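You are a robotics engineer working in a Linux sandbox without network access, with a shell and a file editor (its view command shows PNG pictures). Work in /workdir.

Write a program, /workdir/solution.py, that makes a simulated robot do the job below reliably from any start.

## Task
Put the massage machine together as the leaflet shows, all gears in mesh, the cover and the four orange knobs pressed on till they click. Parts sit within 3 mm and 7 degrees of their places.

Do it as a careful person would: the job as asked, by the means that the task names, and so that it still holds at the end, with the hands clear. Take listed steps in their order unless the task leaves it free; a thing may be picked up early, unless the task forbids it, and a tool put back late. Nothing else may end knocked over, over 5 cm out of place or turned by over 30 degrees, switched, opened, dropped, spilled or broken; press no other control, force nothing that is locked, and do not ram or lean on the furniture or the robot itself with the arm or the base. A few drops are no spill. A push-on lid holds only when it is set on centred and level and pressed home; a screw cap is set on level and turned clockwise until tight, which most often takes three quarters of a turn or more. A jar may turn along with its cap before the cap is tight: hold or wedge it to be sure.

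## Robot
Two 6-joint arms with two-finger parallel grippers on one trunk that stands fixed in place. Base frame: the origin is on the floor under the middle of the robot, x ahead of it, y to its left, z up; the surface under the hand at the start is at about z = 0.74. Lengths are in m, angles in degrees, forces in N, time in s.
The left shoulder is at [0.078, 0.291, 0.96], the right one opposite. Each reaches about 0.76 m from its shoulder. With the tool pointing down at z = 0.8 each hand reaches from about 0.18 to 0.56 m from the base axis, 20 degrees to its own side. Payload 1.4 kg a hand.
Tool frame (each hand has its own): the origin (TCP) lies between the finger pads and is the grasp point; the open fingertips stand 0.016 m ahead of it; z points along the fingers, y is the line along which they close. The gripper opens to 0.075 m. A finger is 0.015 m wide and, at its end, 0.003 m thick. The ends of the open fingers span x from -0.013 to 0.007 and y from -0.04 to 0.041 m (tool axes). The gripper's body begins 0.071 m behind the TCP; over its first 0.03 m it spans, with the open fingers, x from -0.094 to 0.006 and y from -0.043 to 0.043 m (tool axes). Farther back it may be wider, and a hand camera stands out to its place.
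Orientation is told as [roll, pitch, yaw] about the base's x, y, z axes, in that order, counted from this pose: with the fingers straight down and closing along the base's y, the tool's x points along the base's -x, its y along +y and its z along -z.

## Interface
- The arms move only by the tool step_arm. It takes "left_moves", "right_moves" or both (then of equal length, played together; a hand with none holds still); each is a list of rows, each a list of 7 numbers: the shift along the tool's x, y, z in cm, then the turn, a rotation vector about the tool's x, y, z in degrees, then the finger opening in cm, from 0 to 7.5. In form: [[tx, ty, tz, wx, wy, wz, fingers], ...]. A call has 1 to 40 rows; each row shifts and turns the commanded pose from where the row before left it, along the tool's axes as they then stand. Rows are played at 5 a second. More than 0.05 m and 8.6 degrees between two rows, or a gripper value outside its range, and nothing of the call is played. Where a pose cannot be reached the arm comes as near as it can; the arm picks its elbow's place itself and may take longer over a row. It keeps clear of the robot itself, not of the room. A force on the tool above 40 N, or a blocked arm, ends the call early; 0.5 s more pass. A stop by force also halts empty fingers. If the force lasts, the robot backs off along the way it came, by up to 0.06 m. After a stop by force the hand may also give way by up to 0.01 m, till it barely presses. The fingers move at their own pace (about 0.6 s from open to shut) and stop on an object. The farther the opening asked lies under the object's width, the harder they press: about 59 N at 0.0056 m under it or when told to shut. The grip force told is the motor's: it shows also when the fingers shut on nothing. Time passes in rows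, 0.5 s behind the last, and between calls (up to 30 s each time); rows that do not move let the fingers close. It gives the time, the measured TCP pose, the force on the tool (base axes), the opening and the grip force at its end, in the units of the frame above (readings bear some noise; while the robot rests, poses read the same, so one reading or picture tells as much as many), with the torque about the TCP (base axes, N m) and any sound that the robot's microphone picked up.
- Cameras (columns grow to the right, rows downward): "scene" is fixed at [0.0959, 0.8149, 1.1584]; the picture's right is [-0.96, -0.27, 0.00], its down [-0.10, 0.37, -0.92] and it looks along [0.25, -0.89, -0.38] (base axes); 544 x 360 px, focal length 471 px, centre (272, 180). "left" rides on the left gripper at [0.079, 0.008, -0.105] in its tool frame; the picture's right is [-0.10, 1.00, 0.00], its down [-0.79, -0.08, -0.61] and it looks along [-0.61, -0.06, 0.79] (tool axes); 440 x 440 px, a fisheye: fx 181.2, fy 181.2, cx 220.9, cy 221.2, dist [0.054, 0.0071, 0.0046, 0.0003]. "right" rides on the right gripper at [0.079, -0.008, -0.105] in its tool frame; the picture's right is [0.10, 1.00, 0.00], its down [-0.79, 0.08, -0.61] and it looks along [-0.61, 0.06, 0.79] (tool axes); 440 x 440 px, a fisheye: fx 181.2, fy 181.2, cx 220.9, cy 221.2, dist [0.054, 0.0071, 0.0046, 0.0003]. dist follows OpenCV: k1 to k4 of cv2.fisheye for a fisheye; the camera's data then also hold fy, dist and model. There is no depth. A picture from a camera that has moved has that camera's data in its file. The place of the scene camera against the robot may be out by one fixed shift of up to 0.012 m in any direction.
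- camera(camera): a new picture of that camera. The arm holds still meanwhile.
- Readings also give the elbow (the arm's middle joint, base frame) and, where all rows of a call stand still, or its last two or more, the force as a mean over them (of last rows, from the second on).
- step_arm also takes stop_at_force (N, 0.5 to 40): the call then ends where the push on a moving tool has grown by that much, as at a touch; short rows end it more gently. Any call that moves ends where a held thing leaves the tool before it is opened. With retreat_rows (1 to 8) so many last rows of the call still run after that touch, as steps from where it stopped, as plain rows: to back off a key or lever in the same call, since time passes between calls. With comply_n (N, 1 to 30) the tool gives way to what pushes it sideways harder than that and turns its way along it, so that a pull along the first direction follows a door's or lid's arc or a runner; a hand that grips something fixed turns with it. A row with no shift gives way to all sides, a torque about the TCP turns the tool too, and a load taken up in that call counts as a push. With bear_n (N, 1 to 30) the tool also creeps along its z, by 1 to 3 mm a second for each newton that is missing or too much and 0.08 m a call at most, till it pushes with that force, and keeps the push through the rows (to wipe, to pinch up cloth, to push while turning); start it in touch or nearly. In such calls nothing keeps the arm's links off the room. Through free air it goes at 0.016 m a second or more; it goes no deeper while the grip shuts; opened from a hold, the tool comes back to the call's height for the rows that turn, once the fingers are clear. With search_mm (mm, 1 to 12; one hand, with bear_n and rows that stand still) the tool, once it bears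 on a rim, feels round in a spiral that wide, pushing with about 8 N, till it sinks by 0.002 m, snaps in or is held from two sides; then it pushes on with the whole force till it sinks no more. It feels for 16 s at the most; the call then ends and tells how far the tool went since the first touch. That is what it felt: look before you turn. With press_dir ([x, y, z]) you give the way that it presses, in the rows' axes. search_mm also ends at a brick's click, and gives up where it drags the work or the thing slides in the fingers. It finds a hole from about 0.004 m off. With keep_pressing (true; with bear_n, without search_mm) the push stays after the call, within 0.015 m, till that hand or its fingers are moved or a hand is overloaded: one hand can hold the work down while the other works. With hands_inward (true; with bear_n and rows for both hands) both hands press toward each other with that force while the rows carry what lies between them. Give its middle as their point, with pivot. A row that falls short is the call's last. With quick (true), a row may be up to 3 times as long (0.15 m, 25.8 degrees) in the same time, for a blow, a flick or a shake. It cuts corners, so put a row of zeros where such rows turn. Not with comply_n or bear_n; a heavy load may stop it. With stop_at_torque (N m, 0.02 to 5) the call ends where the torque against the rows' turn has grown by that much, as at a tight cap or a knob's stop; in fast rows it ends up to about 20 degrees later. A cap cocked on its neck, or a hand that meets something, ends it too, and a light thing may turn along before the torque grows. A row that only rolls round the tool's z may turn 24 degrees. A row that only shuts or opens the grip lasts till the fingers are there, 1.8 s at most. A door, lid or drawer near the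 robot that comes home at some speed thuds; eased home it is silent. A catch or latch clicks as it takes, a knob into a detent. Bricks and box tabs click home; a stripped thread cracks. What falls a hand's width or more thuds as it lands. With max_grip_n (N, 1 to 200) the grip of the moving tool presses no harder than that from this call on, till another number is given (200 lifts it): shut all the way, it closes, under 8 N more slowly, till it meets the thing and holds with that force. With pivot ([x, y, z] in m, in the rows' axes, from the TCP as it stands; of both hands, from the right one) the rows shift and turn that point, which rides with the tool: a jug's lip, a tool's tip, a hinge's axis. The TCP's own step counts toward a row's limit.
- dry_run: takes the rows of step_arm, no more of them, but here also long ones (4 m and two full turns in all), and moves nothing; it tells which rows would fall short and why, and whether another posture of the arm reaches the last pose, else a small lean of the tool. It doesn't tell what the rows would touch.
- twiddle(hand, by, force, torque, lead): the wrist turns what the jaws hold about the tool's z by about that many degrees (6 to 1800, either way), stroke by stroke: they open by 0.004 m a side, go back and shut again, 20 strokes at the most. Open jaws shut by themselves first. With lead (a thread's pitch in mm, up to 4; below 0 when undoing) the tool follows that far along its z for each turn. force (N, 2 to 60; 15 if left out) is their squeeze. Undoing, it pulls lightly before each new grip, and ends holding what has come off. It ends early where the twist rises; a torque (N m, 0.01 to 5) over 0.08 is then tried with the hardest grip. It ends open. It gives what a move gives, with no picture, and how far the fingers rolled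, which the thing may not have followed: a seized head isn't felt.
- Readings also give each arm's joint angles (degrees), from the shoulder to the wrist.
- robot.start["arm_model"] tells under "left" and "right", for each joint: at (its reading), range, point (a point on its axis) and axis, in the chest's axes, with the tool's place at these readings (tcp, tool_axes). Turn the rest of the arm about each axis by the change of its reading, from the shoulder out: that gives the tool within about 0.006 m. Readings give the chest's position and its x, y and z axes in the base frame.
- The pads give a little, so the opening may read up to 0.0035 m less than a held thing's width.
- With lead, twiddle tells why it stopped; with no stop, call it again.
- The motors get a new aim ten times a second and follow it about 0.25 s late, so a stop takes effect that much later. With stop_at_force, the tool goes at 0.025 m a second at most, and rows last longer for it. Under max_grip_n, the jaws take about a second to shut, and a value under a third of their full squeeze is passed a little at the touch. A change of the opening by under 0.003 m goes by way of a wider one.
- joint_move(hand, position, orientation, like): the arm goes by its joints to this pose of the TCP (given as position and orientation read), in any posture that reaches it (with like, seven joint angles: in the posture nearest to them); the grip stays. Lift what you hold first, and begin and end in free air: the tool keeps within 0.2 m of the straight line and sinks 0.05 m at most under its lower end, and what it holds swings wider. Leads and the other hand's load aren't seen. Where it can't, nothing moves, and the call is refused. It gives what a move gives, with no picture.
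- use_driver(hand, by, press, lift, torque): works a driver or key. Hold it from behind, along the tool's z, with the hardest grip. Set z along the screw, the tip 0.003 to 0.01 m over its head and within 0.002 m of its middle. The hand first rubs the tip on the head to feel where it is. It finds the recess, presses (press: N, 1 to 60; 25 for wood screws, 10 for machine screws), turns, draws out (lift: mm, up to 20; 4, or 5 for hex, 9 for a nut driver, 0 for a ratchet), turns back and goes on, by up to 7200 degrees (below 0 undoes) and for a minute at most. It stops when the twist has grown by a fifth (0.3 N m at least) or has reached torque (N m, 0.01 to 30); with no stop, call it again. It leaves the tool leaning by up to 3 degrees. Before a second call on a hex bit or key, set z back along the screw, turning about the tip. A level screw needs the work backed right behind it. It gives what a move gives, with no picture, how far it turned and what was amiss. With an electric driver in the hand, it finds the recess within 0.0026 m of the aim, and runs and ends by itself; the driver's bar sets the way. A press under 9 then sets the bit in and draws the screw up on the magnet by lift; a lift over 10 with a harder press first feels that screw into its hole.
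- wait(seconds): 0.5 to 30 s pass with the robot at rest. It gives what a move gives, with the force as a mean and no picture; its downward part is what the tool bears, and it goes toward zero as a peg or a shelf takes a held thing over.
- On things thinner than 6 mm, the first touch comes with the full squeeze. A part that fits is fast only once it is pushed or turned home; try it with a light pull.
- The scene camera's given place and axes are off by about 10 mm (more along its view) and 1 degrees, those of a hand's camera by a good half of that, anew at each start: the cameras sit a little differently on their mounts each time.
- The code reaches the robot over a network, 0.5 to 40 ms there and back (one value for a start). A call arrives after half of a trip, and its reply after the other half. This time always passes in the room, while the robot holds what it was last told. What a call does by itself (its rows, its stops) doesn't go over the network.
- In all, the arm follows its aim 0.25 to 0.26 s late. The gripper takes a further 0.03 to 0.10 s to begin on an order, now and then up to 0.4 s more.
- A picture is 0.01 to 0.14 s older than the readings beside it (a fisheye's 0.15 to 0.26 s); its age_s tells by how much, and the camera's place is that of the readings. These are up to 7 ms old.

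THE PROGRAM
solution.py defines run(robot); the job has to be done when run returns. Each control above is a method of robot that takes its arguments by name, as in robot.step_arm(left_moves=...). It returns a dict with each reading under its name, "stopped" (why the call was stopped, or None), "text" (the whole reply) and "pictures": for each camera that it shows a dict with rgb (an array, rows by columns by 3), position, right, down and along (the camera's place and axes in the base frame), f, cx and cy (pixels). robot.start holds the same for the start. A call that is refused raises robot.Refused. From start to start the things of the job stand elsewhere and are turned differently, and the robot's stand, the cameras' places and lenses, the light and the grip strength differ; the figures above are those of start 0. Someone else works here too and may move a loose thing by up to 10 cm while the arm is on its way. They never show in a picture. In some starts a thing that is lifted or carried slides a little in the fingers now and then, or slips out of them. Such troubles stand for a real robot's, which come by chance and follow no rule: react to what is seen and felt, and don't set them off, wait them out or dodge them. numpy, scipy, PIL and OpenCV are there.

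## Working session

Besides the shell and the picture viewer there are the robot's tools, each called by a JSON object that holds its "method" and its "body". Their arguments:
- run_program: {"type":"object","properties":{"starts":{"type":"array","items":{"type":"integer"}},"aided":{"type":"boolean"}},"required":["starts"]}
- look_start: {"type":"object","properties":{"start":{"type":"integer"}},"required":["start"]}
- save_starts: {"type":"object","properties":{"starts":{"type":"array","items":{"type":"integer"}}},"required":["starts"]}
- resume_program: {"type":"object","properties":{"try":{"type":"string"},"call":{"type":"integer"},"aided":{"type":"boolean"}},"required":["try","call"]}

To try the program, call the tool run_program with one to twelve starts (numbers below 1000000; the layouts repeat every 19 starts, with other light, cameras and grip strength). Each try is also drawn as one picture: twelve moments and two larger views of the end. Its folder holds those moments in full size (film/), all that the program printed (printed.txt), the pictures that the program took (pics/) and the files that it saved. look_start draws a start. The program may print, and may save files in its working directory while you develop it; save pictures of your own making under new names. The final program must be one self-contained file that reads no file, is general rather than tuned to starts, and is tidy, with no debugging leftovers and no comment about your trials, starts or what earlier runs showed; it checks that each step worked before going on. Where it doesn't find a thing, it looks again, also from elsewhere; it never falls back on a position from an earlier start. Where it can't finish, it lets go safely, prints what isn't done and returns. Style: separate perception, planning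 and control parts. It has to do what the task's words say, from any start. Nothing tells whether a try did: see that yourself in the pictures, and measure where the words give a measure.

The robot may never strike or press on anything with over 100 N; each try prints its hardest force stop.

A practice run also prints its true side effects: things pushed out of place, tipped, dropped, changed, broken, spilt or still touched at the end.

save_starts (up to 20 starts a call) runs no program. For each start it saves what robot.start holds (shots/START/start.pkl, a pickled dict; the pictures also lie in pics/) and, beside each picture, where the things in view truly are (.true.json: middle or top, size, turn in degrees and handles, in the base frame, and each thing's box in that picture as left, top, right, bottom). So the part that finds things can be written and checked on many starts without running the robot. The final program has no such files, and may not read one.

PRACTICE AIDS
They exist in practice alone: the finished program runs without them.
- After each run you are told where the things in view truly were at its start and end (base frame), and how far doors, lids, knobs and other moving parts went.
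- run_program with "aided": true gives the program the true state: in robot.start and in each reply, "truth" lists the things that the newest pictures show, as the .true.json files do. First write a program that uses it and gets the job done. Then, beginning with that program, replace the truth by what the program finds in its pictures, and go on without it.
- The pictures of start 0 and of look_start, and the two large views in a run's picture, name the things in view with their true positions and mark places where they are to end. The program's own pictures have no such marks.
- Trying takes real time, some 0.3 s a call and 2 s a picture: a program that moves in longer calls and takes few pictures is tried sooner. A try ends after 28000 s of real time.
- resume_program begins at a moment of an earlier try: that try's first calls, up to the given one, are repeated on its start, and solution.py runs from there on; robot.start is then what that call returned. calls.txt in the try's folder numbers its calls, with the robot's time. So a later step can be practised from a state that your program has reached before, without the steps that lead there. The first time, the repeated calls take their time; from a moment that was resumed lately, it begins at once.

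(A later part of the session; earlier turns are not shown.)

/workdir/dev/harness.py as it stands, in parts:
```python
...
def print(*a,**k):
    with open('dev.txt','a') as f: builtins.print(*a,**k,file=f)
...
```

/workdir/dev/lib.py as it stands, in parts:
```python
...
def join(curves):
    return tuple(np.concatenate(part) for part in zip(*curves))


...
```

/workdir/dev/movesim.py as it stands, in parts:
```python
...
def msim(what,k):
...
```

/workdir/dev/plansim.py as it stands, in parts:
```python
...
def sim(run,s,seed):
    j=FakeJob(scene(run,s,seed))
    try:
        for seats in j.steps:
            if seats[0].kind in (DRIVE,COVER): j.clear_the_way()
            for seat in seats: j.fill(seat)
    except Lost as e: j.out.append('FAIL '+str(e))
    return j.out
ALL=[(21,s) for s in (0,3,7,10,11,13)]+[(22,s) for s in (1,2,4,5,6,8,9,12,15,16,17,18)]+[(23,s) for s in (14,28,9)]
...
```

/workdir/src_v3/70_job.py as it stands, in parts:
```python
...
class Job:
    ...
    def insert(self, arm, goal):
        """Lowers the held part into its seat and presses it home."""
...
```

```bash
cd /workdir; cat src/50_planning.py
```

```text
# ----------------------------------------------------------------------------
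# Planning: where each part belongs, how to hold it and which way to go
# ----------------------------------------------------------------------------
POISE = 15  # the open hand takes a last look this high over its grasp


class Grip:
    """A way to hold a kind of part.

    `width` lies between the fingers, which come down wider by `spare`; `tip` is the fingertips' height
    over the part's foot, and `yaws` are the hand's turns against the part. A hand that comes down
    turned on by `skew` turns the part that far as it shuts. The hand holds the part `at` a spot off its
    middle, with a point that lies `back` of the fingertips' axis.
    """

    def __init__(self, width, tip, yaws=range(0, 360, 15), spare=20, skew=0, back=0, at=(0, 0)):
        self.width, self.tip, self.yaws, self.skew, self.back = width, tip, np.radians(yaws), skew * DEG, back
        self.wide, self.ajar, self.at = width + spare, width + 7, at
        self.cost = 10 * abs(self.skew) + back / 2

    def fits(self, opening):
        """Whether the reading of the shut fingers, whose pads give a little, tells of this hold."""
        return abs(opening + 1 - self.width) < 3

    def swept(self):
        """Points that the hand passes as it shuts."""
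        return np.vstack([hand_points(self.wide), hand_points(self.ajar)])

    def tool(self, yaw, lean):
        """The tool's pose in the part's axes. Leaning fingers hold with a corner, so they reach further on."""
        slant = abs(np.sin(lean))
        tips = rot_z(yaw) @ (9 * np.sin(lean) * slant, 0, self.tip + 7.5 * slant) + (*self.at, 0)
        return tool_pose(tips, yaw, lean) @ shift(self.back, 0, -16)


PINS = ((-29, 0, 7.5), (29, 0, 7.5))  # where the knobs sit on a disc
ALONG_PINS = [side + turn for side in (0, 180) for turn in range(-45, 46, 15)]
GRIPS = {BATTERY: [Grip(22, 17, (0, 180)), Grip(52, 17, (90, 270)),
                   *[Grip(22, 17, (0, 180), 36, skew) for skew in (-35, -20, 20, 35)]],
         MOTOR: [Grip(14, 31, spare=9.5)], IDLER: [Grip(16, 10, spare=9.5)], DRIVE: [Grip(22, 13)],
         FALLEN: [Grip(32, 4, (0, 180), at=(-13, 0)), Grip(32, 10, (0, 180), 10, at=(-13, 0)),
                  Grip(39.7, 10, (90, 270), 10, at=(-7, 0))],
         COVER: [Grip(21, 10.5, (90, 270))], DISC: [Grip(22.5, 8.5, ALONG_PINS)],
         KNOB: [Grip(28.6, 5.5), Grip(28.6, 9.5, back=3)]}
BY_WALL = [Grip(2.5, 40, yaws, at=(s * x, s * y)) for x, y, yaws in ((108.75, 0, (90, 270)), (0, 73.75, (0, 180)))
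           for s in (1, -1)]
BY_HANDLE = [Grip(21, 58, (90, 270), at=(0, y)) for y in (-38, 38)]
SLIDES = np.vstack([circle(36, count=12), circle(20, count=8)])  # shifts that leave the machine much in its place
DEPTH = {BATTERY: 11.5, MOTOR: 11.5, IDLER: 12, DRIVE: 12, COVER: 7, DISC: 10, KNOB: 8}  # from first touch to home
TEETH = {MOTOR: 10, IDLER: 12, DRIVE: 24}
LEANS = np.radians([0, 10, 20, 30, 40, 50, -4, -8, -16, -24])


class Seat:
    """A part's place in the housing as the leaflet shows it; `mate` is the seat that it meshes with or sits on."""

    def __init__(self, kind, x, y, z, yaw=0.0, mate=None):
        self.kind, self.drawn, self.mate = kind, flat(x, y, yaw * DEG, z), mate
        self.part, self.done = None, False

    def goal(self):
        """The place, adapted to how the mate truly sits."""
        if self.mate is None or self.mate.part is None:
            return self.drawn
        mate, yaw = self.mate.part.place, yaw_of(self.drawn)
        if self.kind is KNOB:
            return mate @ inv(self.mate.drawn) @ self.drawn
        if self.kind is DISC:
            return self.drawn @ pose(rot_z(wrap(yaw_of(mate) - yaw, DRIVE.period)))
        own, other = TEETH[self.kind], TEETH[self.mate.kind]
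        way = np.arctan2(*(self.drawn - self.mate.drawn)[1::-1, 3])
        meshed = way + np.pi + (np.pi - other * (yaw_of(mate) - way)) / own
        return self.drawn @ pose(rot_z(wrap(meshed - yaw, 2 * np.pi / own)))


def alike(kind, place):
    """The place in all turns in which a part looks the same."""
    step = 15 * DEG if kind is KNOB else kind.period
    return [place @ pose(rot_z(k * step)) for k in range(round(2 * np.pi / step))]


def leaflet_steps():
    """The seats in the leaflet's order; those of one step may be filled in any order."""
    motor = Seat(MOTOR, *MOTOR_RING, 6.6, 18)
    idler = Seat(IDLER, POSTS[1], 0, 27.2, 15, motor)
    idlers = [idler, Seat(IDLER, POSTS[2], 0, 27.2, 0, idler)]
    drives = [Seat(DRIVE, POSTS[0], 0, 27.2, 0, idlers[0]), Seat(DRIVE, POSTS[3], 0, 27.2, 7.5, idlers[1])]
    discs = [Seat(DISC, POSTS[0], 0, 58.2, 0, drives[0]), Seat(DISC, POSTS[3], 0, 58.2, 97.5, drives[1])]
    knobs = [Seat(KNOB, *apply(disc.drawn, pin), mate=disc) for disc in discs for pin in PINS]
    return [[Seat(BATTERY, 0, -42.75, 6.6)], [motor], idlers[:1], idlers[1:], drives, [Seat(COVER, 0, 0, 43.7)],
            discs, knobs]


def hand_points(opening):
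    """Points on the gripper, its camera and the wrist, in the tool's axes."""
    edges = np.linspace(FINGER, np.roll(FINGER, -1, 0), 8, endpoint=False).reshape(-1, 3)
    thick = np.interp(edges[:, 2], (-62, -52, -29, -6, 16), (26, 23, 14.3, 7.1, 2.9))
    thick *= np.minimum(1 + edges[:, 0] / 160, 1)
    finger = np.vstack([edges * (1, 0, 1), np.c_[edges[:, 0], thick, edges[:, 2]]])
    points = [(finger + (0, opening / 2, 0)) * (1, s, 1) for s in (1, -1)]
    points += [Prism(oblong(50, 45, 0, (6, 6)) - (44, 0), 0, 0).at(z) for z in (-66, -100)]
    points += [Prism(oblong(25, 85, 0, (8, 3)) - (40, 0), 0, 0).at(z) for z in (-105, -135)]
    points += [Prism(circle(45, (-44, 0), 12), 0, 0).at(z) for z in (-135, -170, -210)]
    points += [[(x, y, z) for x, z in ((88, -97), (68, -112), (106, -117), (86, -133)) for y in (-22, 0, 22)]]
    return np.vstack(points + [np.linspace((0, 0, -115), (70, 0, -105), 6)])


class Relief:
    """Heights of all that a hand must keep clear of, grown by several margins."""

    CELL, CORNER = 2.0, np.array([40, -720])
    MARGINS, COSTS = (2, 4, 8, 16), (np.inf, 3, 1, 0.3)

    def __init__(self, scene, but=None):
        heights = np.zeros((720, 450), np.float32)
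        outer, inner = oblong(110, 75, 4, (2, 2)), oblong(106, 71, 11, (2, 2))[::-1]
        wall = np.vstack([outer, outer[:1], inner, inner[:1]])
        tops = [Prism(wall, 0, 0).at(50)] + [Prism(circle(6, (x, 0), 8), 0, 0).at(39) for x in POSTS]
        tops = [apply(scene.housing, top) for top in tops]
        for parts, frame in ((scene.loose, np.eye(4)), (scene.mounted, scene.housing)):
            tops += [apply(frame @ part.place, prism.at(prism.high))
                     for part in parts if part is not but for prism in part.kind.solid.prisms]
        tops += [Prism(circle(62, shoulder_of(hand)[:2]), 0, 0).at(TABLE + 400) for hand in SIDE]
        for up in np.arange(0, 310, 5):
            strip = leaflet_points(scene.leaflet, np.array([-220, 220]), up + 5) - scene.leaflet[:3, 0] * 6
            tops.append(np.vstack([strip, strip[::-1] + scene.leaflet[:3, 0] * 60]))
        for top in sorted(tops, key=lambda top: top[:, 2].max()):
            corners = np.rint((top[:, :2] - self.CORNER) / self.CELL * 16).astype(np.int32)
            cv2.fillPoly(heights, [corners], float(top[:, 2].max() - TABLE), shift=4)
        heights[:, 0] = 400
        self.to_platform, self.grown = inv(scene.platform), []
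        for margin in self.MARGINS:
            size = 2 * int(margin / self.CELL) + 1
            grown = cv2.dilate(heights, cv2.getStructuringElement(cv2.MORPH_ELLIPSE, (size, size)))
            self.grown.append(grown + np.where(grown > 0, margin / 2, 1))

    def crowding(self, points):
        cells = np.clip(np.rint((points[:, :2] - self.CORNER) / self.CELL).astype(int), 0, (449, 719))
        ahead, _, z = apply(self.to_platform, points).T
        gap = np.hypot(np.maximum(ahead, 0), z - np.clip(z, *PLATFORM)).min()
        return next((cost for margin, cost, grown in zip(self.MARGINS, self.COSTS, self.grown)
                     if gap < margin or (z - TABLE < grown[cells[:, 1], cells[:, 0]]).any()), 0)


class Plan:
    """A hand's way of taking a part to a seat, or first to one of some `stops` on the table."""

    def __init__(self, cost, part, hand, grip, yaw, lean, stops=None):
        self.cost, self.part, self.hand, self.grip, self.lean, self.stops = cost, part, hand, grip, lean, stops
        self.heading = yaw_of(part.place) + yaw + grip.skew
        self.seat = self.hold = None

    def is_like(self, other):
        return (self.hand, self.grip) == (other.hand, other.grip) and abs(wrap(self.heading - other.heading)) < 20 * DEG

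    def held(self):
        """The part's place in the tool's axes, with the hand's heading kept as far as the grip allows."""
        yaw = self.heading - self.grip.skew - yaw_of(self.part.place)
        return inv(self.grip.tool(min(self.grip.yaws, key=lambda allowed: abs(wrap(allowed - yaw))), self.lean))

    def grasp(self, higher=0):
        """The tool's pose for the part's latest place."""
        return self.part.place @ flat(0, 0, self.grip.skew, higher) @ inv(self.held())


class Planner:
    def __init__(self, scene):
        self.scene, self.calibration = scene, scene.calibration

    def room(self, hand, tool):
        return joint_room(self.calibration.joints(hand, tool, 3))

    def pose_cost(self, hand, tool, points, relief, rise=35):
        """How awkward it is to come down to this pose."""
        cost = relief.crowding(apply(tool, points))
        if cost == np.inf:
            return cost
        room = self.room(hand, tool)
        if room > 3 * DEG:
            room = min(room, self.room(hand, shift(z=rise) @ tool))
        return cost + max(0, 3 - room / (7 * DEG)) if room > 3 * DEG else np.inf

    def plans(self, part, goals, lean_cost):
        """All ways of carrying a part to one of these goals in the base frame, the best first."""
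        relief, plans = Relief(self.scene, part), []
        unturned = flat(*goals[0][:2, 3], 0, goals[0][2, 3])
        for grip, hand, lean in itertools.product(GRIPS[part.kind], SIDE, LEANS):
            swept, ajar = grip.swept(), hand_points(grip.ajar)

            @functools.cache
            def put_cost(step):
                return self.pose_cost(hand, unturned @ grip.tool(step * 5 * DEG, lean), ajar, relief)

            for yaw in grip.yaws:
                cost = self.pose_cost(hand, part.place @ grip.tool(yaw + grip.skew, lean), swept, relief)
                if cost < np.inf:
                    cost += min(put_cost(round(wrap(yaw_of(goal) + yaw) / (5 * DEG))) for goal in goals)
                    cost += lean_cost * lean ** 2 + (lean < 0) + grip.cost
                    plans.append(Plan(cost, part, hand, grip, yaw, lean))
        return sorted((plan for plan in plans if plan.cost < np.inf), key=lambda plan: plan.cost)

    def holding_costs(self, part, grips):
        relief = Relief(self.scene, part)
        for grip in grips:
            points = grip.swept()
            for lean, hand, yaw in itertools.product(LEANS, SIDE, grip.yaws):
                yield self.pose_cost(hand, part.place @ grip.tool(yaw + grip.skew, lean), points, relief)

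    def can_take(self, part):
        return any(cost < 3 for cost in self.holding_costs(part, GRIPS[part.kind][:1]))

    def ease(self, parts, seat):
        """How many good ways there are of holding one of these parts, times those of holding it in its seat."""
        def ways(part):
            return sum(np.exp(-cost) for cost in self.holding_costs(part, GRIPS[part.kind]))

        return sum(map(ways, parts)) * ways(Part(seat.kind, self.scene.housing @ seat.drawn))

    def making_room(self, parts, seat, home):
        """Ways of sliding the machine to that place near its `home` which lets a hand best get at these parts."""
        stops = [stop for stop in (shift(*by) @ home for by in SLIDES) if self.scene.can_slide(stop)]
        eases = [Planner(self.scene.with_machine_at(stop)).ease(parts, seat) for stop in stops]
        if max(eases, default=0) <= 1.3 * self.ease(parts, seat):
            return []
        return self.machine_holds(BY_HANDLE if self.scene.cover else BY_WALL, stops[np.argmax(eases)])

    def machine_holds(self, grips, stop):
        """Ways of holding the machine where it stands and at a stop."""
        machine, plans = Part(HOUSING, self.scene.housing), []
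        ends = [(place, Relief(self.scene.with_machine_at(place))) for place in (machine.place, stop)]
        for grip, hand, lean in itertools.product(grips, SIDE, LEANS):
            points = hand_points(grip.wide)
            for yaw in grip.yaws:
                cost = sum(self.pose_cost(hand, place @ grip.tool(yaw, lean), points, relief) for place, relief in ends)
                plans.append(Plan(cost + 10 * lean ** 2 + grip.cost, machine, hand, grip, yaw, lean, [stop]))
        return [plan for plan in plans if plan.cost < np.inf]

    def by_knobs(self, seat):
        """Ways of holding a knob of the disc in this seat, where the leaflet shows it and across its way round."""
        yaws = np.degrees(yaw_of(seat.drawn)) + np.array(ALONG_PINS)
        grips = [Grip(28.6, z, yaws, at=(x, y)) for x, y, z in apply(seat.drawn, np.add(PINS, (0, 0, 5.5)))]
        return self.machine_holds(grips, self.scene.housing)

    def righting(self, part):
        """Ways of raising a fallen part so far over the table that it drops onto its foot."""
        relief, grip, solid = Relief(self.scene, part), GRIPS[part.kind][0], part.kind.solid
        raised = pose(rot_y(35 * DEG), (0, 0, 0.6 * solid.foot[2, 3])) @ inv(solid.foot)
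        spot = part.origin if part.astray else part.place @ shift(*grip.at)
        stops = [spot @ pose(rot_z(yaw * DEG)) @ raised for yaw in range(0, 360, 30)]
        points, plans = grip.swept(), []
        for hand, yaw, lean in itertools.product(SIDE, grip.yaws, LEANS):
            cost = self.pose_cost(hand, part.place @ grip.tool(yaw, lean), points, relief)
            if cost < np.inf:
                cost += min(self.pose_cost(hand, stop @ grip.tool(yaw, lean), points, relief) for stop in stops)
                plans.append(Plan(cost, part, hand, grip, yaw, lean, stops))
        return sorted((plan for plan in plans if plan.cost < np.inf), key=lambda plan: plan.cost)

    def to_seat(self, part, seat):
        goals = alike(part.kind, self.scene.housing @ seat.goal())
        plans = self.righting(part) if part.kind is FALLEN else self.plans(part, goals, 10)
        for plan in plans:
            plan.seat = seat
        return plans

    def free_spots(self, part):
        """Places on the table, amid those where things have stood, with room round them."""
        relief = Relief(self.scene, part)
        hull = cv2.convexHull(np.float32(self.scene.footing))
        grid = [np.array(at) for at in itertools.product(range(200, 660, 12), range(-400, 400, 12))
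                if cv2.pointPolygonTest(hull, at, True) > 0.5 * part.kind.solid.radius]
        for room in (14, 4):
            ring = np.vstack([circle(r, count=40) for r in np.linspace(0, part.kind.solid.radius + room, 6)])
            spots = [at for at in grid if relief.crowding(np.c_[ring + at, np.full(len(ring), TABLE + 2)]) <= 1]
            if len(spots) > 20:
                break
        return spots

    def via_table(self, part, seat, later):
        """Ways of first setting the part down where the `later` planner can take it on to the seat."""
        ends = part.place[:3, 3], (self.scene.housing @ seat.drawn)[:3, 3]
        shoulders = [min(map(shoulder_of, SIDE), key=lambda s: np.linalg.norm(s - end))[:2] for end in ends]

        def stretch(spot):
            return max(abs(np.linalg.norm(spot - shoulder) - 420) for shoulder in shoulders)

        options, tried, place = [], [], part.place
        for spot in sorted(self.free_spots(part), key=stretch):
            if len(tried) == 6 or any(np.linalg.norm(spot - other) < 45 for other in tried):
                continue
            tried.append(spot)
            for turn in np.arange(0, part.kind.period, 45 * DEG)[:1 if part.kind is KNOB else 4]:
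                part.place = stop = flat(*spot, yaw_of(self.scene.housing @ seat.drawn) + turn)
                onward = later.to_seat(part, seat)
                part.place = place
                for plan in self.plans(part, alike(part.kind, stop), 1.5)[:5] if onward else []:
                    plan.cost, plan.seat, plan.stops = plan.cost + onward[0].cost + 2, seat, alike(part.kind, stop)
                    options.append(plan)
        return options

    def ranked(self, part, seat):
        plans = self.to_seat(part, seat)
        if not plans or plans[0].cost > 4:
            plans += self.via_table(part, seat, self)
        return sorted(plans, key=lambda plan: plan.cost)

    def best_turn(self, plan, held, goals):
        """Of goals in the base frame that look alike, the index of the one best reached with the part held so."""
        relief, hand, points = Relief(self.scene, plan.part), plan.hand, hand_points(plan.grip.ajar)
        for higher in (0, 4):
            tools = [shift(z=higher) @ goal @ inv(held) for goal in goals]
            costs = [self.pose_cost(hand, tool, points, relief) for tool in tools]
            rolls = [self.calibration.joints(hand, tool)[5] if cost < np.inf else 0 for tool, cost in zip(tools, costs)]
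            if min(costs) < np.inf:
                return int(np.argmin(costs + 0.3 * np.square(rolls)))
        return None

    def outline(self, plan):
        """The main poses of a plan, the low ones a little too low and too near the robot."""
        grasp, held = plan.grasp(), plan.held()
        goals = plan.stops or alike(plan.part.kind, self.scene.housing @ plan.seat.goal())
        put = goals[self.best_turn(plan, held, goals) or 0] @ inv(held)
        poses = []
        for low in (grasp, put):
            high = self.within_reach(plan.hand, shift(z=60) @ low)
            poses += [high, shift(-7, 0, -8) @ low, high]
        return poses

    def viewpoint(self, plan):
        """A pose over the part from which the camera sees it past the platform."""
        tool = shift(z=plan.part.kind.solid.height + 22) @ plan.grasp()
        eye = apply(inv(self.scene.platform) @ tool, nominal_mount(plan.hand)[:3, 3])
        tool = self.within_reach(plan.hand, shift(x=max(0, 10 - eye[0])) @ tool)
        relief, points = Relief(self.scene), hand_points(plan.grip.wide)
        rise = next((z for z in range(0, 80, 10) if relief.crowding(apply(shift(z=z) @ tool, points)) < 1), 0)
        return self.within_reach(plan.hand, shift(z=rise) @ tool)

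    def release_opening(self, arm, grip):
        relief = Relief(self.scene)
        openings = np.linspace(grip.wide, grip.ajar, 4)
        return min(openings, key=lambda width: max(1, relief.crowding(apply(arm.tool, hand_points(width)))))

    def within_reach(self, hand, tool, radius=700):
        """The pose, drawn toward the shoulder as far as is needed."""
        away = (tool[:3, 3] - shoulder_of(hand)) * (1, 1, 0)
        distance = np.linalg.norm(away)
        for new in np.arange(min(distance, radius), 100, -5):
            drawn = pose(at=away * (new / distance - 1)) @ tool
            if self.room(hand, drawn) > 3 * DEG:
                return drawn
        return tool

    def in_free_air(self, hand, tool):
        """The pose, drawn toward the shoulder till it is within reach and clear of what is known."""
        poses = [self.within_reach(hand, tool, radius) for radius in range(700, 400, -25)]
        if self.scene.leaflet is None:
            return poses[0]
        relief, points = Relief(self.scene), hand_points(75)
        return min(poses, key=lambda drawn: relief.crowding(apply(drawn, points)))

    def route(self, arm, target):
        """Poses to pass on the way to a target: up, across and down."""
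        points = hand_points(max(arm.opening, arm.asked_opening))
        if arm.load:
            points = np.vstack([points] + arm.load.hulls())
        relief, start, best = Relief(self.scene), arm.tool, (np.inf, None)
        for height, radius in itertools.product((45, 75, 105, 140, 190), (700, 440, 360)):
            a, b = (shift(z=max(0, TABLE + height - apply(end, points)[:, 2].min())) @ end for end in (start, target))
            way = [self.within_reach(arm.hand, *stop) for stop in ((a,), (a, radius), (b, radius), (b,))]
            stations = [self.calibration.joints(arm.hand, tool) for tool in way]
            if min(joint_room(q) for q in stations) < 0:
                continue
            passed = np.vstack([np.linspace(p, q, 3 + int(np.abs(q - p).max() / (2.5 * DEG)))
                                for p, q in itertools.pairwise(stations)])
            crowding = relief.crowding(np.vstack([apply(self.calibration.tool(arm.hand, q), points) for q in passed]))
            if best[1] is None or crowding < best[0]:
                best = (crowding, way)
            if crowding == 0:
                break
        return (best[1] or []) + [target]
```

```bash
cd /workdir; grep -n "FINGER" src/*.py; sed -n '/^FINGER/,/^$/p' src/*.py; cat dev/plansim.py; cat dev/movesim.py; cat build.sh
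```

```text
src/30_shapes.py:4:FINGER = np.array([(5.5, 0, 16), (5.5, 2.85, 16), (4.7, 7.1, -6.3), (6.4, 14.3, -29.3), (6.9, 23.2, -52.3),
src/30_shapes.py:23:        finger = (FINGER + (0, opening / 2, 0)) * (1, s, 1)
src/50_planning.py:96:    edges = np.linspace(FINGER, np.roll(FINGER, -1, 0), 8, endpoint=False).reshape(-1, 3)
FINGER = np.array([(5.5, 0, 16), (5.5, 2.85, 16), (4.7, 7.1, -6.3), (6.4, 14.3, -29.3), (6.9, 23.2, -52.3),
                   (6.9, 26, -62), (-20, 26, -62), (-60, 2.5, -62), (-51.8, 2.46, -35.3),
                   (-22.7, 0.33, -3.3), (-5.9, 0, 16)])
MOTOR_RING = (-15.1, 27.8)
POSTS = (-60.15, -15.05, 15.05, 60.15)

import sys;sys.path.insert(0,'/workdir/dev')
from stock import *
import os,glob,time
def cached(run,s):
    f=f'/workdir/tmp/scene_{run}_{s}.pkl'
    if not os.path.exists(f):
        L,N=loadrun(run,s)
        k=next(i for i,n in enumerate(N) if n['loose'])
        sc,P=survey(run,s,0,k)
        pickle.dump((sc.leaflet,sc.platform,N[k]['housing'],N[k]['loose']),open(f,'wb'))
    return pickle.load(open(f,'rb'))
def scene(run,s,seed=0):
    leaf,plat,h,loose=cached(run,s)
    sc=Scene();sc.leaflet,sc.platform=leaf,plat;sc.calibration.state[72:]=h[0,3],h[1,3],yaw_of(h)
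    sc.loose=[Part(KN[k],p) for k,p in loose];sc.machine_found=True
    sc.footing=[pt[:2] for p in sc.loose for pt in np.vstack(p.hulls())]
    if seed:
        r=np.random.default_rng(seed);sp=Calibration.ARM_SPREAD*1;sp[30:]=0;sp[6]=7
        for a in (0,36): sc.calibration.state[a:a+36]+=r.uniform(-1.5,1.5,36)*sp
    return sc
class FakeJob(Job):
    def __init__(s,sc):
        s.scene=sc;s.planner=Planner(sc);s.steps=leaflet_steps();s.failed=[];s.out=[]
    def fetch(s,kind,make):
        t=time.time();plans=sorted(make(),key=lambda p:p.cost)
        if not plans: raise Lost(kind.name+str([p.place[:2,3].round() for p in s.scene.loose if p.kind is kind]))
        p=plans[0];s.out.append(f"{kind.name[:3]}{p.hand[0].upper()}{p.lean/DEG:.0f}{'*' if p.stops else ''}"+(f"({p.cost:.0f})" if p.cost>5 else ''))
        if p.stops:
            p.part.place=p.stops[s.planner.best_turn(p,p.held(),p.stops) or 0]
        else:
            s.scene.loose.remove(p.part);p.part.place=p.seat.goal();p.seat.part=p.part;p.seat.done=True;s.scene.mounted.append(p.part)
        if len(s.out)>30: raise Lost('loop')
def sim(run,s,seed):
    j=FakeJob(scene(run,s,seed))
    try:
        for seats in j.steps:
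            if seats[0].kind in (DRIVE,COVER): j.clear_the_way()
            for seat in seats: j.fill(seat)
    except Lost as e: j.out.append('FAIL '+str(e))
    return j.out
ALL=[(21,s) for s in (0,3,7,10,11,13)]+[(22,s) for s in (1,2,4,5,6,8,9,12,15,16,17,18)]+[(23,s) for s in (14,28,9)]
if __name__=='__main__':
    from multiprocessing import Pool
    seeds=[int(a) for a in sys.argv[1].split(',')]
    todo=[(r,s,k) for r,s in ALL if not sys.argv[2:] or str(s) in sys.argv[2:] for k in seeds]
    with Pool(2) as pool:
        for t,o in zip(todo,pool.starmap(sim,todo,1)): print(t,' '.join(o),flush=True)
"""movesim.py what first last : plan feasibility after the other person has moved the housing / a part"""
import sys;sys.path.insert(0,'/workdir/dev')
from plansim import *
def foot(kind,place):
    o=HOUSING_BOX.outline if kind is None else (kind.solid.prisms[0].outline)
    o=cv2.convexHull(np.float32(o))[:,0]
    o=np.vstack([np.linspace(a,b,2+int(np.linalg.norm(a-b)/4),endpoint=False) for a,b in zip(o,np.roll(o,-1,0))])
    return np.float32(apply(place,np.c_[o,np.zeros(len(o))])[:,:2])
def apart(a,b):
    d=np.linalg.norm(a[:,None]-b,axis=-1).min()
    inside=cv2.pointPolygonTest(a,tuple(map(float,b[0])),False)>0 or cv2.pointPolygonTest(b,tuple(map(float,a[0])),False)>0
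    return -d if inside else d
def moved(what,k):
    r=np.random.default_rng(k)
    while True:
        run,s=ALL[r.integers(19)];run=23 if s==9 else run;sc=scene(run,s,k+1)
        things=[(None,sc.housing)]+[(p.kind,p.place) for p in sc.loose]
        i=0 if what=='h' else r.integers(1,len(things))
        for _ in range(30):
            a=r.uniform(0,6.283);d=r.uniform(40,100)*np.array([np.cos(a),np.sin(a)])
            new=shift(*d)@things[i][1];f=foot(things[i][0],new)
            gaps=[apart(f,foot(*t)) for j,t in enumerate(things) if j!=i]
            L=apply(inv(sc.leaflet),np.c_[f,np.zeros(len(f))])
            if min(gaps)>12 and f[:,0].min()>195 and f[:,0].max()<740 and np.abs(f[:,1]).max()<500 and not ((L[:,0]>-12)&(np.abs(L[:,1])<222)).any(): break
        else: continue
        if i==0: sc.calibration.state[72:74]+=d
        else: sc.loose[i-1].place=new
        sc.footing=[pt[:2] for p in sc.loose for pt in np.vstack(p.hulls())]
        return sc,(s,'housing' if i==0 else things[i][0].name,new[:2,3].round().tolist(),round(float(min(gaps))))
def body_ok(pl,plan):
    P=hand_points(plan.grip.wide)[:-18]
    for T in pl.outline(plan):
        q=pl.calibration.joints(plan.hand,T)
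        if joint_room(q)<0: return False
        X=apply(forward(plan.hand,q),P)
        if np.hypot(np.maximum(X[:,0]-160,0),X[:,2]-np.clip(X[:,2],800,860)).min()<5: return False
    return True
class FakeHands:
    def __init__(s,job): s.job=job
    def slide(s,p):
        j=s.job;j.out.append(f"SLIDE{(p.stops[0]-j.scene.housing)[:2,3].round()}{p.hand[0].upper()}{p.lean/DEG:.0f}@{p.grip.at}h{wrap(p.heading)/DEG:.0f}({p.cost:.1f})")
        j.scene.calibration.set_housing(p.stops[0])
class Checked(FakeJob):
    home=None
    def __init__(s,sc): FakeJob.__init__(s,sc);s.hands=FakeHands(s)
    def choose(s,plans,kind):
        for p in sorted(plans,key=lambda p:p.cost):
            if body_ok(s.planner,p): return p
        raise Unreached(kind.name+str([p.place[:2,3].round() for p in s.scene.loose if p.kind is kind]))
    def fetch(s,kind,make):
        FakeJob.fetch(s,kind,lambda:[s.choose(make(),kind)])
def msim(what,k):
    sc,tag=moved(what,k);j=Checked(sc);t=time.time()
    try:
        for seats in j.steps:
            if seats[0].kind in (DRIVE,COVER):
                j.clear_the_way()
            for seat in seats: j.fill(seat)
    except Lost as e: j.out.append('FAIL '+str(e).replace('array','')+' H'+str(sc.housing[:2,3].round()))
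    print(what,k,tag,' '.join(j.out),'%.0fs'%(time.time()-t),flush=True)
if __name__=='__main__':
    from multiprocessing import Pool
    ks=range(int(sys.argv[2]),int(sys.argv[3])) if len(sys.argv)==4 and ',' not in sys.argv[2] else [int(a) for a in sys.argv[2].split(',') if a]
    with Pool(2) as pool: pool.starmap(msim,[(w,k) for w in sys.argv[1] for k in ks],1)
#!/bin/bash
# ./build.sh [experiment.py]: concatenates src/*.py (plus dev harness and experiment) into solution.py
cd /workdir
python - "$@" <<'P'
import glob,sys
parts=[open(f).read().rstrip('\n') for f in sorted(glob.glob('src/*.py'))]
lib='\n\n\n'.join(parts)+'\n'
open('dev/lib.py','w').write(lib)
extra=[open(f).read() for f in (['dev/harness.py']+sys.argv[1:] if sys.argv[1:] else [])]
open('solution.py','w').write('\n\n'.join([lib]+extra))
P
```

View /workdir/tmp/a.png

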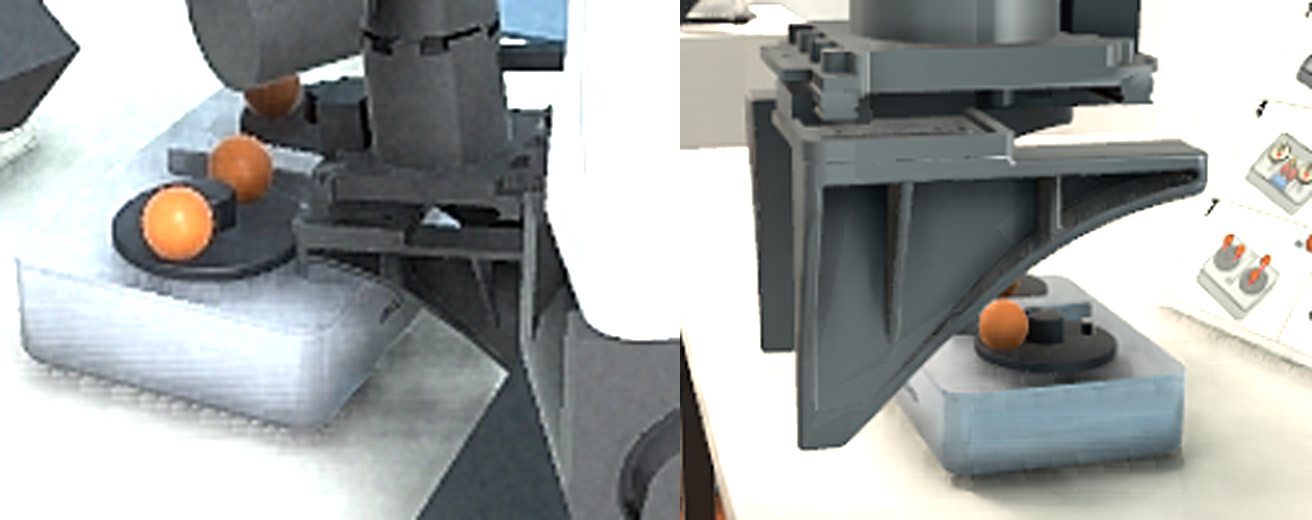

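```bash
cd /workdir; head -12 dev/stock.py; cat > tmp/spur.py <<'E'
import sys,os;sys.path.insert(0,'/workdir/dev')
from movesim import *
import lib
if os.environ.get('SPUR')=='1':
    old=lib.hand_points
    def new(opening):
        spur=[(x,s*(opening/2+y),z) for x,z in ((-60,-42),(-70,-49),(-82,-53),(-94,-55)) for y in (0,10) for s in (1,-1)]
        return np.vstack([spur,old(opening)])
    lib.hand_points=new
for k in (1,):
    for r,s in ALL:
        print((r,s,k),' '.join(sim(r,s,k)),flush=True)
for k in range(14): msim('h',k)
for k in range(14): msim('p',k)
E
export OMP_NUM_THREADS=1 OPENBLAS_NUM_THREADS=1
(SPUR=0 nohup python tmp/spur.py > tmp/spur0.out 2>&1 &) ; (SPUR=1 nohup python tmp/spur.py > tmp/spur1.out 2>&1 &) ; sleep 45; cat tmp/spur0.out tmp/spur1.out; cmp solution.py solution_v9_clean.py && echo same
```

```text
import sys;sys.path.insert(0,'/workdir/dev')
from shw import *
def survey(run,s,a=0,count=14):
    L,N=loadrun(run,s);N=[n for n in N if n['call']>=a][:count]
    sc=Scene();h=N[-1]['housing'];sc.calibration.state[72:]=h[0,3],h[1,3],yaw_of(h)
    P=[picn(L,n) for n in N]
    sc.leaflet,sc.platform=find_leaflet(P),find_platform(P)
    sc.mounted=[Part(KN[k],pl) for k,pl in N[-1]['mounted']]
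    return sc,P
def explain(sc,P,kind,at):
    P=[sc.table_only(p) for p in P]
    axes=[np.arange(a-80,a+80,2.) for a in at];pts=np.stack(np.meshgrid(*axes,TABLE+kind.level),-1)[:,:,0]
(21, 0, 1) batR0 motR10 idlL0 idlR50* idlR0 driL0 driL0 covR0 disL0 disL0 knoL0 knoR10 knoL0 knoL-4
(21, 3, 1) batR0 motL0 idlR0 idlL0 knoL-4*(6) knoL0*(7) driR0 FAIL drive gear[]
(21, 0, 1) batR0 motR10 idlL0 idlR50* idlR0 driL0 driL0 covR0 disL0 disL0 knoL0 knoR10 knoL0 knoL-4
(21, 3, 1) batR0 motL0 idlR0 idlL0 knoL-4*(6) knoL0*(7) driR0 FAIL drive gear[]
same
```

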